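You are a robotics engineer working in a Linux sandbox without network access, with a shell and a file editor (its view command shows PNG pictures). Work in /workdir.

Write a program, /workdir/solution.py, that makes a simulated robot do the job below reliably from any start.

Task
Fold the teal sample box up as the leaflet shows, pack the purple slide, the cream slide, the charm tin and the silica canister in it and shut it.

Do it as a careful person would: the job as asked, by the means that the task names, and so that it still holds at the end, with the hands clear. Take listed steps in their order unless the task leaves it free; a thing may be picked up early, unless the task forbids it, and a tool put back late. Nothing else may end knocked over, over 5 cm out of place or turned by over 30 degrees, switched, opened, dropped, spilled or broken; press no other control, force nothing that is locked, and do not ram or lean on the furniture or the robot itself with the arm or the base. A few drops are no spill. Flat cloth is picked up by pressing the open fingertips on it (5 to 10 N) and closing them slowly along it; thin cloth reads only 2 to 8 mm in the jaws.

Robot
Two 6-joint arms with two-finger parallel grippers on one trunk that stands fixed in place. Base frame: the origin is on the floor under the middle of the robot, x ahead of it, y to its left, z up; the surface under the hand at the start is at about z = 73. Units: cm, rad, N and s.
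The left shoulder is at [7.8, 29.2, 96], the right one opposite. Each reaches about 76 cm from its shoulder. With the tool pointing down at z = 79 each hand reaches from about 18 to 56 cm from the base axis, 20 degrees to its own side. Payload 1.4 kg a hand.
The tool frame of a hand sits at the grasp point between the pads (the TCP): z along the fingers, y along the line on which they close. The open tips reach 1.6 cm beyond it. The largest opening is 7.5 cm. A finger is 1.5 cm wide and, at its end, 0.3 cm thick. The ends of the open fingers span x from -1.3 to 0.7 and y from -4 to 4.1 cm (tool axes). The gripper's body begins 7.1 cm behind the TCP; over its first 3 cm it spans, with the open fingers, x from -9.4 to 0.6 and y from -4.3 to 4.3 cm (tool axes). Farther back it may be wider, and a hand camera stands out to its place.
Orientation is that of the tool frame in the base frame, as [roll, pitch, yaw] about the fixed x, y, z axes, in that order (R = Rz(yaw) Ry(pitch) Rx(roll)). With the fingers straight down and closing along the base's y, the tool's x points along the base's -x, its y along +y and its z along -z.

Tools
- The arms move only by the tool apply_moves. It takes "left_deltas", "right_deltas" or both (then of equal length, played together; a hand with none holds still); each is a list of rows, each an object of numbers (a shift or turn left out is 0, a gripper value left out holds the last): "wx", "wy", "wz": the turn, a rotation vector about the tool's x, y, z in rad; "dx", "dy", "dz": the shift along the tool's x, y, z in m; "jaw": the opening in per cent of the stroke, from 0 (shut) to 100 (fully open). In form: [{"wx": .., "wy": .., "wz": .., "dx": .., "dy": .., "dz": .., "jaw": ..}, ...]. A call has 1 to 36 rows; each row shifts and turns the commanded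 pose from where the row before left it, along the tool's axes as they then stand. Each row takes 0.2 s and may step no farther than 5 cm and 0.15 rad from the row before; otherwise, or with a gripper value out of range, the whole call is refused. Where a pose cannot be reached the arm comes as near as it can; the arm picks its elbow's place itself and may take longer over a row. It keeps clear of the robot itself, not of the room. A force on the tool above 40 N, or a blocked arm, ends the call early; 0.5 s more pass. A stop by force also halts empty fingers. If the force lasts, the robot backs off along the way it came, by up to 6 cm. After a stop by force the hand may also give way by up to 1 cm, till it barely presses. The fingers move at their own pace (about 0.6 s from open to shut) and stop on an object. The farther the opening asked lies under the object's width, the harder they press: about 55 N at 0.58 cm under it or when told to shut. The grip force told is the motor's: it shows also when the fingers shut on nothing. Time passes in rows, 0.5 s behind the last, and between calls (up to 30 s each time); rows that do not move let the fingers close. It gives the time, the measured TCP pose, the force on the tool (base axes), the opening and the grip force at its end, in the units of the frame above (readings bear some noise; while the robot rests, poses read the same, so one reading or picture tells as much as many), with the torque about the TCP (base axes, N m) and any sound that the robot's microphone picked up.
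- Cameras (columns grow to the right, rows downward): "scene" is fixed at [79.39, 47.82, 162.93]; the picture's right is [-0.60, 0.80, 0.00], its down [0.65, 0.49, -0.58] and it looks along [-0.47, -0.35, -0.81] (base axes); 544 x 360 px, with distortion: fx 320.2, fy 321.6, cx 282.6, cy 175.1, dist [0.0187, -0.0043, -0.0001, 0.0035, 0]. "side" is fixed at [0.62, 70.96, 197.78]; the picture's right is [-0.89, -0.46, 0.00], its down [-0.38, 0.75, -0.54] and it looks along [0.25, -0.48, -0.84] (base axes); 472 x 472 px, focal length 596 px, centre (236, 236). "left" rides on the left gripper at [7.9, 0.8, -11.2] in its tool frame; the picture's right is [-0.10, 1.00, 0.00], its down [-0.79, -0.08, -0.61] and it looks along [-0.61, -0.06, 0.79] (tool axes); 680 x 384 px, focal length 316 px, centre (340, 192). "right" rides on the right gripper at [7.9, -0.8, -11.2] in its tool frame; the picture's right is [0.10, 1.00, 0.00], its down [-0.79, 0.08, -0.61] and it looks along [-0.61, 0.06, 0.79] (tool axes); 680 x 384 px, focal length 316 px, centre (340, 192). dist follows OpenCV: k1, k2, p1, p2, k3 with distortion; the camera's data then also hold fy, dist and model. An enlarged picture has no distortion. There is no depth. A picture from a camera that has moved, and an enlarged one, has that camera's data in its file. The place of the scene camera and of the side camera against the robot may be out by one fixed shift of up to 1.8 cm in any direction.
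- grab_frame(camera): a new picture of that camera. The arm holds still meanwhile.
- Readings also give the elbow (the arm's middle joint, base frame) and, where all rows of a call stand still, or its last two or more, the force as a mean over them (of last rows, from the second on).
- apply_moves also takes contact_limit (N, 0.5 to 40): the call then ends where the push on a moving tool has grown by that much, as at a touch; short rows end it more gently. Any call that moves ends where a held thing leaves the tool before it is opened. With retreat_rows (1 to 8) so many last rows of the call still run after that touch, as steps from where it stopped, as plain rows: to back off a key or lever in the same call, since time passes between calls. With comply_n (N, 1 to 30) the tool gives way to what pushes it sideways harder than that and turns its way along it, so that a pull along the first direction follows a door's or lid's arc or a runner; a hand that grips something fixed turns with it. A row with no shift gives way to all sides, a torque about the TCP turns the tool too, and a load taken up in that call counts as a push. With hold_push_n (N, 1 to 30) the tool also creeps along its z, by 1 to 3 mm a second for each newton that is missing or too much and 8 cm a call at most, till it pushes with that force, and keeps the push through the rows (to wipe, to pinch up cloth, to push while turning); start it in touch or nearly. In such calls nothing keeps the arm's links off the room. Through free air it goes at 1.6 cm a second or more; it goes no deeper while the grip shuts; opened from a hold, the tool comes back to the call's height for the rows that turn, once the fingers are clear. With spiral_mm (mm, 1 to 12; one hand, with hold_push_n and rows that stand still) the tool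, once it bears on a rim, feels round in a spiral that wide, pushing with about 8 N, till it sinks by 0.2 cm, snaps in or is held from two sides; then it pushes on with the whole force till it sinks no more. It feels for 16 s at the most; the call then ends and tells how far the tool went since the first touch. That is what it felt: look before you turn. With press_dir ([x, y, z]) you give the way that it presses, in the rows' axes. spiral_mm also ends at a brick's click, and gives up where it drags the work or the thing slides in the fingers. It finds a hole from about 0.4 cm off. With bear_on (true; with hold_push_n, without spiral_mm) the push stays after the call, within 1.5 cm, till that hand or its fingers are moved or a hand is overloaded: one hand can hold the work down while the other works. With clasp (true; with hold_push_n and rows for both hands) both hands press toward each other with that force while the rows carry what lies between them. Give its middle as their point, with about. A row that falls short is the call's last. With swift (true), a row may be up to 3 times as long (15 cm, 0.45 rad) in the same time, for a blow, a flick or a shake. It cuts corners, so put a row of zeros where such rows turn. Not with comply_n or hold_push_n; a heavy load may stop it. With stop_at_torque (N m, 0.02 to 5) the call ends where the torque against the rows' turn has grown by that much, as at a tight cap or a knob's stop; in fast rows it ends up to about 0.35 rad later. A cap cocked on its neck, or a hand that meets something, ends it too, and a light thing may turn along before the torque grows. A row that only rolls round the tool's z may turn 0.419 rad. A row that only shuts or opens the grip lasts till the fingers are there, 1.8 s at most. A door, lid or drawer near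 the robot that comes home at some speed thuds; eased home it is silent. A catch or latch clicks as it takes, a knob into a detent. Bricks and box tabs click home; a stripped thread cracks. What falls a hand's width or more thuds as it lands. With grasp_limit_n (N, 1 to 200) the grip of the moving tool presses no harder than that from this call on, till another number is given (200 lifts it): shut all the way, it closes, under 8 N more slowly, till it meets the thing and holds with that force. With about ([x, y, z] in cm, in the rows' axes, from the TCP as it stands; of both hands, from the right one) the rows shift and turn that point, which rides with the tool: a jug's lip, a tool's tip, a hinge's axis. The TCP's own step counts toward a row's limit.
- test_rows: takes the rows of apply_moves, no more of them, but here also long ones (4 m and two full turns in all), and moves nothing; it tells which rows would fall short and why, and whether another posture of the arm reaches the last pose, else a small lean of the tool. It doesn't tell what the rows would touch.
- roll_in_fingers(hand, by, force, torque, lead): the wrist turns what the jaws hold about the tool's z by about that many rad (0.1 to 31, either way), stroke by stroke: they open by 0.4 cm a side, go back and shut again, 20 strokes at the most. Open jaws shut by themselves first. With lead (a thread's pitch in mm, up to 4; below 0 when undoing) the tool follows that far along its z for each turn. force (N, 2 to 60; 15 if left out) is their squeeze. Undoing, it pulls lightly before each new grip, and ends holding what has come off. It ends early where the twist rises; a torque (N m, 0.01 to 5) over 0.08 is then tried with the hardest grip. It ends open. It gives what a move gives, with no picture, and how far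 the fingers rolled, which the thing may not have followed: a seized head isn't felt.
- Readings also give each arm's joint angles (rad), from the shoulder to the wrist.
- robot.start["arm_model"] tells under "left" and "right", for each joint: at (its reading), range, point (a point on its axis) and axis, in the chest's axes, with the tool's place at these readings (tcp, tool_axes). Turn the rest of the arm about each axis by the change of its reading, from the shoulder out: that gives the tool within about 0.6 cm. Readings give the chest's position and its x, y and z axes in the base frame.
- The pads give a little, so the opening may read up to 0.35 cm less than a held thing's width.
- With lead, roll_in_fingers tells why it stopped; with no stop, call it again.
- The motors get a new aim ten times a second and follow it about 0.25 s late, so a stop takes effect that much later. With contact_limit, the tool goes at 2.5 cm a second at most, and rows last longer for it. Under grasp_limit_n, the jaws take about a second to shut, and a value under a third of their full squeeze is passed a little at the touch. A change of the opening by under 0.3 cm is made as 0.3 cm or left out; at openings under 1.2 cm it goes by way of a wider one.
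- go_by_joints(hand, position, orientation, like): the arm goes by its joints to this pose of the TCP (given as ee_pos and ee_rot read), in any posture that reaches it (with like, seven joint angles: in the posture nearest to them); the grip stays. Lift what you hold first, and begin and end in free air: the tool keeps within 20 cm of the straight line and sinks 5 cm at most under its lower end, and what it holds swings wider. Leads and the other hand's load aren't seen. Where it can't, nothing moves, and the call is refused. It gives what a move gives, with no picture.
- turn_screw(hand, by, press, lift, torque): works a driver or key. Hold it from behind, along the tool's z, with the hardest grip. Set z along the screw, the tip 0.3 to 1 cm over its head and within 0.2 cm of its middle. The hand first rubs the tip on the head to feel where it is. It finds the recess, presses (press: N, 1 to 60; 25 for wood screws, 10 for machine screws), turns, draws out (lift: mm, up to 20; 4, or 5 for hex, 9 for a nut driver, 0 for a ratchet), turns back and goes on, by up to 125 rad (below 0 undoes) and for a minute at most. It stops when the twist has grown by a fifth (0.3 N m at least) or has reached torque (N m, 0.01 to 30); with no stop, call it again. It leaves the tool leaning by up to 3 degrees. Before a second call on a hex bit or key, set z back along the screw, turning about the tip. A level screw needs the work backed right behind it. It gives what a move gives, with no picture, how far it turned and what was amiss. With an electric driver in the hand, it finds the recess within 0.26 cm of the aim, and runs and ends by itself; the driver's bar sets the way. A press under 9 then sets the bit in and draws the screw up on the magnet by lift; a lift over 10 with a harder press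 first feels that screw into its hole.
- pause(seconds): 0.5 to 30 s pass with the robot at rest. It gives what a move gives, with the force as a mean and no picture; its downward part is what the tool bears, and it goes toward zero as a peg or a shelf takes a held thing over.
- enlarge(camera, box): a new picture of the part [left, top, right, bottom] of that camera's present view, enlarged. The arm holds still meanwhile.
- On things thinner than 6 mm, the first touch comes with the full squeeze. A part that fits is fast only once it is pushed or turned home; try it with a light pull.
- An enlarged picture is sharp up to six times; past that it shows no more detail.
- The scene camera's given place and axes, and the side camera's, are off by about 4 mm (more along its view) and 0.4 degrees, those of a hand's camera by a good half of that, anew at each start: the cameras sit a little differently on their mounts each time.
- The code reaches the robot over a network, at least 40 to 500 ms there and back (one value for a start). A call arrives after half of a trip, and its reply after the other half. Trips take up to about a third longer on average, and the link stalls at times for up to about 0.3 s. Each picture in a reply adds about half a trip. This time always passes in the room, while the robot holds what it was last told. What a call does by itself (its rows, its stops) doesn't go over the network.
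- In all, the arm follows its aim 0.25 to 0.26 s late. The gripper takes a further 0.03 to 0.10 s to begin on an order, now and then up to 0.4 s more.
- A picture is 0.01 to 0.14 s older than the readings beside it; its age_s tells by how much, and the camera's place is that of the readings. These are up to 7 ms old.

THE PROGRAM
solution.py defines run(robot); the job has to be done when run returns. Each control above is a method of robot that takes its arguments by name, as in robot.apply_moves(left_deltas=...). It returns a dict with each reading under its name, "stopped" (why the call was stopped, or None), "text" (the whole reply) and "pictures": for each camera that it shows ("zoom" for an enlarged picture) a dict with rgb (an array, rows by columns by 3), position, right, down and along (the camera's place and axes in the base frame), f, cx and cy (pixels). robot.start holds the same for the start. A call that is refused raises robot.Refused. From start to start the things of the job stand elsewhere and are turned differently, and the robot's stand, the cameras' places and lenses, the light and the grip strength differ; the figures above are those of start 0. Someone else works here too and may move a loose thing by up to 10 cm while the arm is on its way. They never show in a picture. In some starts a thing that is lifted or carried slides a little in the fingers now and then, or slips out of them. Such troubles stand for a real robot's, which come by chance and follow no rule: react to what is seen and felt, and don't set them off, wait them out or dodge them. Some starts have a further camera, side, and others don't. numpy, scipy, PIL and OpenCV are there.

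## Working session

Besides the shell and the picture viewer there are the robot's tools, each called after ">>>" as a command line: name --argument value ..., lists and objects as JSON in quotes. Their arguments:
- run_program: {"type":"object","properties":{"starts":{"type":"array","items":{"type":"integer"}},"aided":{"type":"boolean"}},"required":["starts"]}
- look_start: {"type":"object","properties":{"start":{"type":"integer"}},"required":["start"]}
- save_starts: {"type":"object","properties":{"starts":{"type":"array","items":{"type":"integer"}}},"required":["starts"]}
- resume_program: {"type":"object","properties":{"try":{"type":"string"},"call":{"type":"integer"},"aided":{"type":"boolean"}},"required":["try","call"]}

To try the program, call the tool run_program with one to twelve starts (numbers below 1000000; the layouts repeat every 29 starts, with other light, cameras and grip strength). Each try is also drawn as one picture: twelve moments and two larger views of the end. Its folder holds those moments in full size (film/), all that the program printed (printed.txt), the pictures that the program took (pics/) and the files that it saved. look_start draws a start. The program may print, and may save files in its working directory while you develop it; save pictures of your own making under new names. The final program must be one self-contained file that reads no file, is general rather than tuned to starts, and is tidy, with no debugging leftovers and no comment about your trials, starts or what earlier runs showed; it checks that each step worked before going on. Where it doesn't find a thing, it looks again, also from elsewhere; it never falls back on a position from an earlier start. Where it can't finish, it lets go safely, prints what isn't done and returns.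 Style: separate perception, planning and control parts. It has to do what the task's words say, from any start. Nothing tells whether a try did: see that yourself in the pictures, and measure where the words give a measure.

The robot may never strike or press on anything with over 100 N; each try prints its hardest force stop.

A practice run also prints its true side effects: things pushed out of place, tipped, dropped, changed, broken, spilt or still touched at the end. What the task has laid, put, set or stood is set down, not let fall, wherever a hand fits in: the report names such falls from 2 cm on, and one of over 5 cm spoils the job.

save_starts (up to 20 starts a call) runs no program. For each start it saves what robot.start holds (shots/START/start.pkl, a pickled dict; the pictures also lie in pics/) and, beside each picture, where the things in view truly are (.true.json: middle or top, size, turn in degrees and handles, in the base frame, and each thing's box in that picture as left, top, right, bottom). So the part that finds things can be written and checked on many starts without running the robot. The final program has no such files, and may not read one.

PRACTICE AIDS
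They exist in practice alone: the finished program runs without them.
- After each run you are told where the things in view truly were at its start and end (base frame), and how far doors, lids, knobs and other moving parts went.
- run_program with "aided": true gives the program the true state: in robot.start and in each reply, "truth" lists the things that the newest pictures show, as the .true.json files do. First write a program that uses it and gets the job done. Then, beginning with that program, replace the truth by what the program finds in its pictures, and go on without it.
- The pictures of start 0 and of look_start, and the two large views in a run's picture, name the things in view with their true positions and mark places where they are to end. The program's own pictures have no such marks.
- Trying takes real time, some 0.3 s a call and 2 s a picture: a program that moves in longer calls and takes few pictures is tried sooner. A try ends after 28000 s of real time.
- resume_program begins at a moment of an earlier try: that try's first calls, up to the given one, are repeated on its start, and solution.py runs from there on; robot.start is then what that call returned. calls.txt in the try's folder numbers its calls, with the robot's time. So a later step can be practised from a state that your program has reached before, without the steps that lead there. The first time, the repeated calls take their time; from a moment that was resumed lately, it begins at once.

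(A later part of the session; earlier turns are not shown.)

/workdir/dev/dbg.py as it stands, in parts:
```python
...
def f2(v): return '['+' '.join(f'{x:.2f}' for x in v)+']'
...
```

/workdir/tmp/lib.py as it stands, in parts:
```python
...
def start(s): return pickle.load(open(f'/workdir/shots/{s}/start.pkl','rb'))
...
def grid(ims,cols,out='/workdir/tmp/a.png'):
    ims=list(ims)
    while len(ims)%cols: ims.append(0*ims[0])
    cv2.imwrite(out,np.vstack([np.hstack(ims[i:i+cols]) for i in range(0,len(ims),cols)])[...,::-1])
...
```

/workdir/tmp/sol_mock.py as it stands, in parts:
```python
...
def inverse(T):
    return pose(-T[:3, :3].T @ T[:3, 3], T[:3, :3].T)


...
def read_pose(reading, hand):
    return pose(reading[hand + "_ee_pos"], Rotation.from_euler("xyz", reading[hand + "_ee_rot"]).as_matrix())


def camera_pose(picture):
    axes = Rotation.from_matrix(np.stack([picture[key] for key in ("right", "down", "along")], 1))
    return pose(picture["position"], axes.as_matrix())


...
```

```bash
cd /workdir && python3 dev/ev.py 98_1 118 405 s- s+ fe- | tr '|' '\n' | sed -E 's/ P[0-9.]+ L-?[0-9.]+//g' | awk '/^ *[0-9]+ [lr] /{printf "%s;", $0; next} {print ""; printf "%s", $0}' | sed -E 's/ +/ /g' | cut -c1-260 | grep -v "^ [0-9]* BEGIN.* 1\.[89]\] z" | head -70
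```

```text
119 l [36.9 5.7 175.0] 11 0 0 ;
 123 BEGIN left m=-0.30 p=[-12.7 -4.6 2.4] z=[0.17 0.26 -0.95] x=[0.04 -0.97 -0.25] 127 l 12 0 0 ;
 143 LOOK left -1.00 n0 err[-1.1 1.1 3.0] s-87/12 fe--14/-0 be--14/1 
 146 LOOK left 0.97 n160 err[-1.2 1.2 2.6] s-17/12 fe--14/-0 
 146 TRY the side- wall does not stand ('side-',) 2 
 151 BEGIN left m=-0.89 p=[-12.5 -4.6 2.8] z=[0.17 0.26 -0.95] x=[0.04 -0.97 -0.25] 
 153 LOOK left 0.84 n135 err[-1.0 1.3 2.8] fe--14/-0 154 l 44 0 0 ; 155 l 72 0 0 ; 156 l 93 0 0 ; 157 l 110 0 0 ; 158 l 130 0 0 ; 159 l 135 0 0 ; 160 l 135 0 -1 ; 161 l 151 0 -38 ; 162 l 89 0 -18 ; 165 r [37.0 5.7 175.0] 89 0 -18 ;
 169 LOOK left 1.00 n90 err[-1.2 1.0 2.9] be--14/-18 
 169 TRY the side+ wall does not stand ('side+',) 1 
 169 TRY the side+ cannot be raised ('side+',) 1 
 169 TRY the box cannot be slid () 1 
 169 DRAG [35.8 6.7 177.9] [42.0 7.0 180.0] 
 171 BEGIN left m=0.00 p=[0.9 -17.0 2.0] z=[0.17 0.01 -0.98] x=[0.98 0.04 0.17] 
 173 BEGIN right m=0.00 p=[0.9 22.0 2.0] z=[0.17 0.01 -0.98] x=[0.98 0.04 0.17] 176 l [42.2 5.7 175.0] 89 0 -18 ; 178 l 88 0 -18 ;
 182 BEGIN right m=-0.13 p=[13.5 5.7 1.7] z=[-0.03 0.00 -1.00] x=[0.00 1.00 0.00] 186 r [42.0 5.7 175.0] 88 14 -18 ; 187 r [41.8 5.8 175.0] 88 10 -18 ; 188 r [41.9 5.7 175.0] 88 10 -18 ;
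 194 BEGIN left m=0.00 p=[-4.0 -10.3 2.1] z=[-0.01 0.26 -0.97] x=[-0.04 0.97 0.26] 
 197 BEGIN right m=-0.01 p=[12.9 5.7 3.0] z=[-0.34 0.00 -0.94] x=[-0.00 1.00 0.00] 200 r [42.3 5.5 176.0] 88 35 -18 ; 201 r [42.4 5.4 177.0] 88 67 -18 ; 202 r 88 83 -18 ; 203 r 88 100 -18 ; 204 r 88 117 -18 ; 205 r 88 132 -18 ; 207 r 88 129 -18 ; 208 r 88 85 -
 213 TRY the side+ wall does not stand ('side+',) 2 
 215 BEGIN left m=0.00 p=[-4.0 -10.3 2.1] z=[-0.00 0.26 -0.97] x=[-0.01 0.97 0.26] 
 219 BEGIN right m=-0.05 p=[8.3 0.1 7.6] z=[-0.33 -0.26 -0.91] x=[-0.09 0.97 -0.24] 223 r 88 86 -18 ; 224 r 88 89 -18 ; 225 r 88 95 -18 ; 226 r 88 100 -18 ; 227 r 88 106 -18 ; 228 r 88 110 -18 ; 229 r 88 118 -18 ; 230 r 88 124 -18 ; 231 r 88 131 -18 ; 232 r 88
 240 CK 2 
 240 STEP the ears 
 240 TRY the front ear+ does not stay in ('front ear+', 'side+') 1 
 244 BEGIN right m=0.00 p=[4.4 4.4 2.1] z=[0.13 -0.22 -0.97] x=[0.49 -0.83 0.26] 
 247 BEGIN left m=-0.51 p=[14.3 -11.9 2.8] z=[-0.21 0.57 -0.79] x=[0.34 0.80 0.49] 250 l 88 90 -18 ; 251 l 88 85 -18 ; 252 l 88 78 -18 ; 253 l 88 77 -18 ; 256 l 88 90 -18 ; 260 r 88 90 -17 ;
 264 TRY the back ear+ does not stay in ('back ear+', 'side+') 1 
 270 BEGIN right m=-1.43 p=[21.0 9.2 2.2] z=[0.08 -0.45 -0.89] x=[0.90 -0.36 0.26] 273 r 88 86 -17 ; 274 r [42.5 5.4 177.0] 88 83 -17 ; 275 r 88 81 -17 ; 276 r 88 76 -17 ; 277 r 88 70 -17 ; 278 r 88 64 -17 ; 279 r 88 63 -17 ; 280 r 88 92 -17 ; 281 r 88 72 -17 
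 287 TRY the front ear- does not stay in ('front ear-', 'side-') 1 
 294 BEGIN left m=-0.40 p=[-14.0 -11.8 2.7] z=[-0.21 0.57 -0.79] x=[0.90 0.44 0.08] 298 l 94 72 30 ; 300 l 95 72 22 ; 301 l 98 72 9 ; 302 l 94 72 9 ; 304 l [42.5 5.5 177.0] 89 72 8 ;
 312 LOOK left 0.78 n138 err[-1.1 1.6 2.6] s-85/89 fe-93/8 
 315 TRY the front ear- does not stay in ('front ear-', 'side-') 2 
 321 BEGIN left m=-0.20 p=[-11.2 -12.9 3.1] z=[-0.07 0.59 -0.81] x=[0.71 0.60 0.37] 325 l 96 72 18 ; 327 l 97 72 18 ; 328 l 99 72 9 ; 329 l 96 72 9 ; 330 l 95 72 9 ; 332 l 89 72 9 ;
 341 LOOK left 0.76 n135 err[-0.9 1.6 2.7] s-85/89 fe-93/9 
 344 TRY the front ear- does not stay in ('front ear-', 'side-') 3 
 350 BEGIN left m=-0.27 p=[-11.0 -12.9 3.0] z=[-0.21 0.57 -0.79] x=[0.72 0.64 0.28] 354 l 89 72 69 ; 355 l 89 72 91 ; 356 l 80 72 113 ; 357 l 76 72 134 ; 358 l 76 72 154 ; 359 l 75 72 163 ; 360 l 74 72 164 ; 361 l 91 72 90 ; 362 l 89 72 90 ;
 368 TRY the back ear- does not stay in ('back ear-', 'side-') 1 
 374 BEGIN right m=-0.57 p=[-15.3 11.4 2.6] z=[-0.21 -0.57 -0.79] x=[0.41 -0.79 0.46] 
 376 LOOK right 0.71 n32 err[-1.2 1.6 2.8] 378 r 87 72 90 ; 379 r 77 72 90 ; 380 r 69 72 90 ; 381 r 66 72 90 ; 383 r 90 72 90 ;
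 390 TRY ('side+',) 1 
 393 BEGIN right m=0.00 p=[0.4 10.4 2.1] z=[0.13 -0.22 -0.97] x=[0.49 -0.83 0.26] 
 396 BEGIN left m=0.20 p=[11.6 3.0 5.8] z=[-0.34 0.00 -0.94] x=[-0.00 -1.00 -0.00] 399 l 89 90 90 ;
 405 CK 3 
 405 STEP the front wall 
 405 TRY the front wall does not rise ('front', 'side+', 'side-') 1 
 405 TRY the inner cannot be raised ('inner',) 1
```

```bash
cd /workdir && cat > tmp/f1.py <<'EOF'
exec(open('/workdir/tmp/lib.py').read())
ims=[]
for n,h in((0,'left'),(1,'left'),(3,'right'),(9,'right')):
    st=start(n); p=st['pictures'][h]; M=inverse(read_pose(st,h))@camera_pose(p); print(n,h,f2(M[:3,3]),f2(M[:3,2]),p['f'],p['cx'],p['cy'],p['rgb'].shape,st[h+'_gripper_width'],'dist' in p)
    ims.append(cv2.resize(p['rgb'][110:384,90:590],None,fx=1.5,fy=1.5,interpolation=cv2.INTER_CUBIC))
grid(ims,2)
EOF
python3 tmp/f1.py
```

```text
0 left [7.79 0.67 -11.22] [-0.61 -0.06 0.79] 316.5 340.0 192.0 (384, 680, 3) 7.5 False
1 left [8.10 0.74 -11.25] [-0.61 -0.06 0.79] 316.5 340.0 192.0 (384, 680, 3) 7.51 False
3 right [7.97 -0.85 -11.25] [-0.61 0.06 0.79] 316.5 340.0 192.0 (384, 680, 3) 7.51 False
9 right [7.97 -0.69 -11.21] [-0.61 0.06 0.79] 316.5 340.0 192.0 (384, 680, 3) 7.5 False
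```

View /workdir/tmp/a.png

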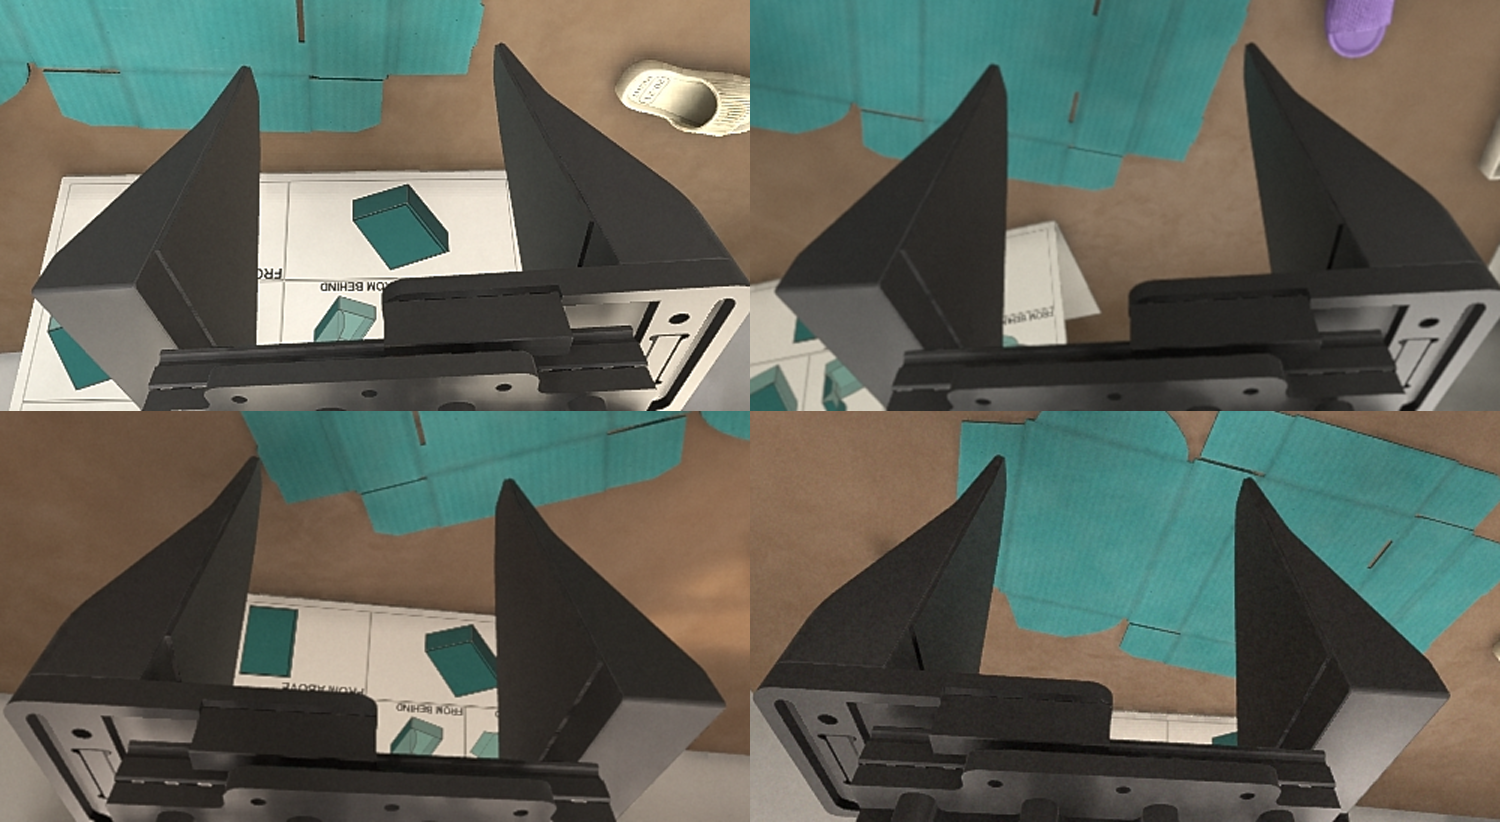

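```bash
cd /workdir && wc src/*.py
```

```text
   413   2036  16108 src/a_geometry.py
   580   3485  29502 src/b_perception.py
   752   5322  40729 src/c_planning.py
   150    800   7278 src/d_control.py
   276   1393  13992 src/e_worker.py
   217   1107  11221 src/f_task.py
  2388  14143 118830 total
```

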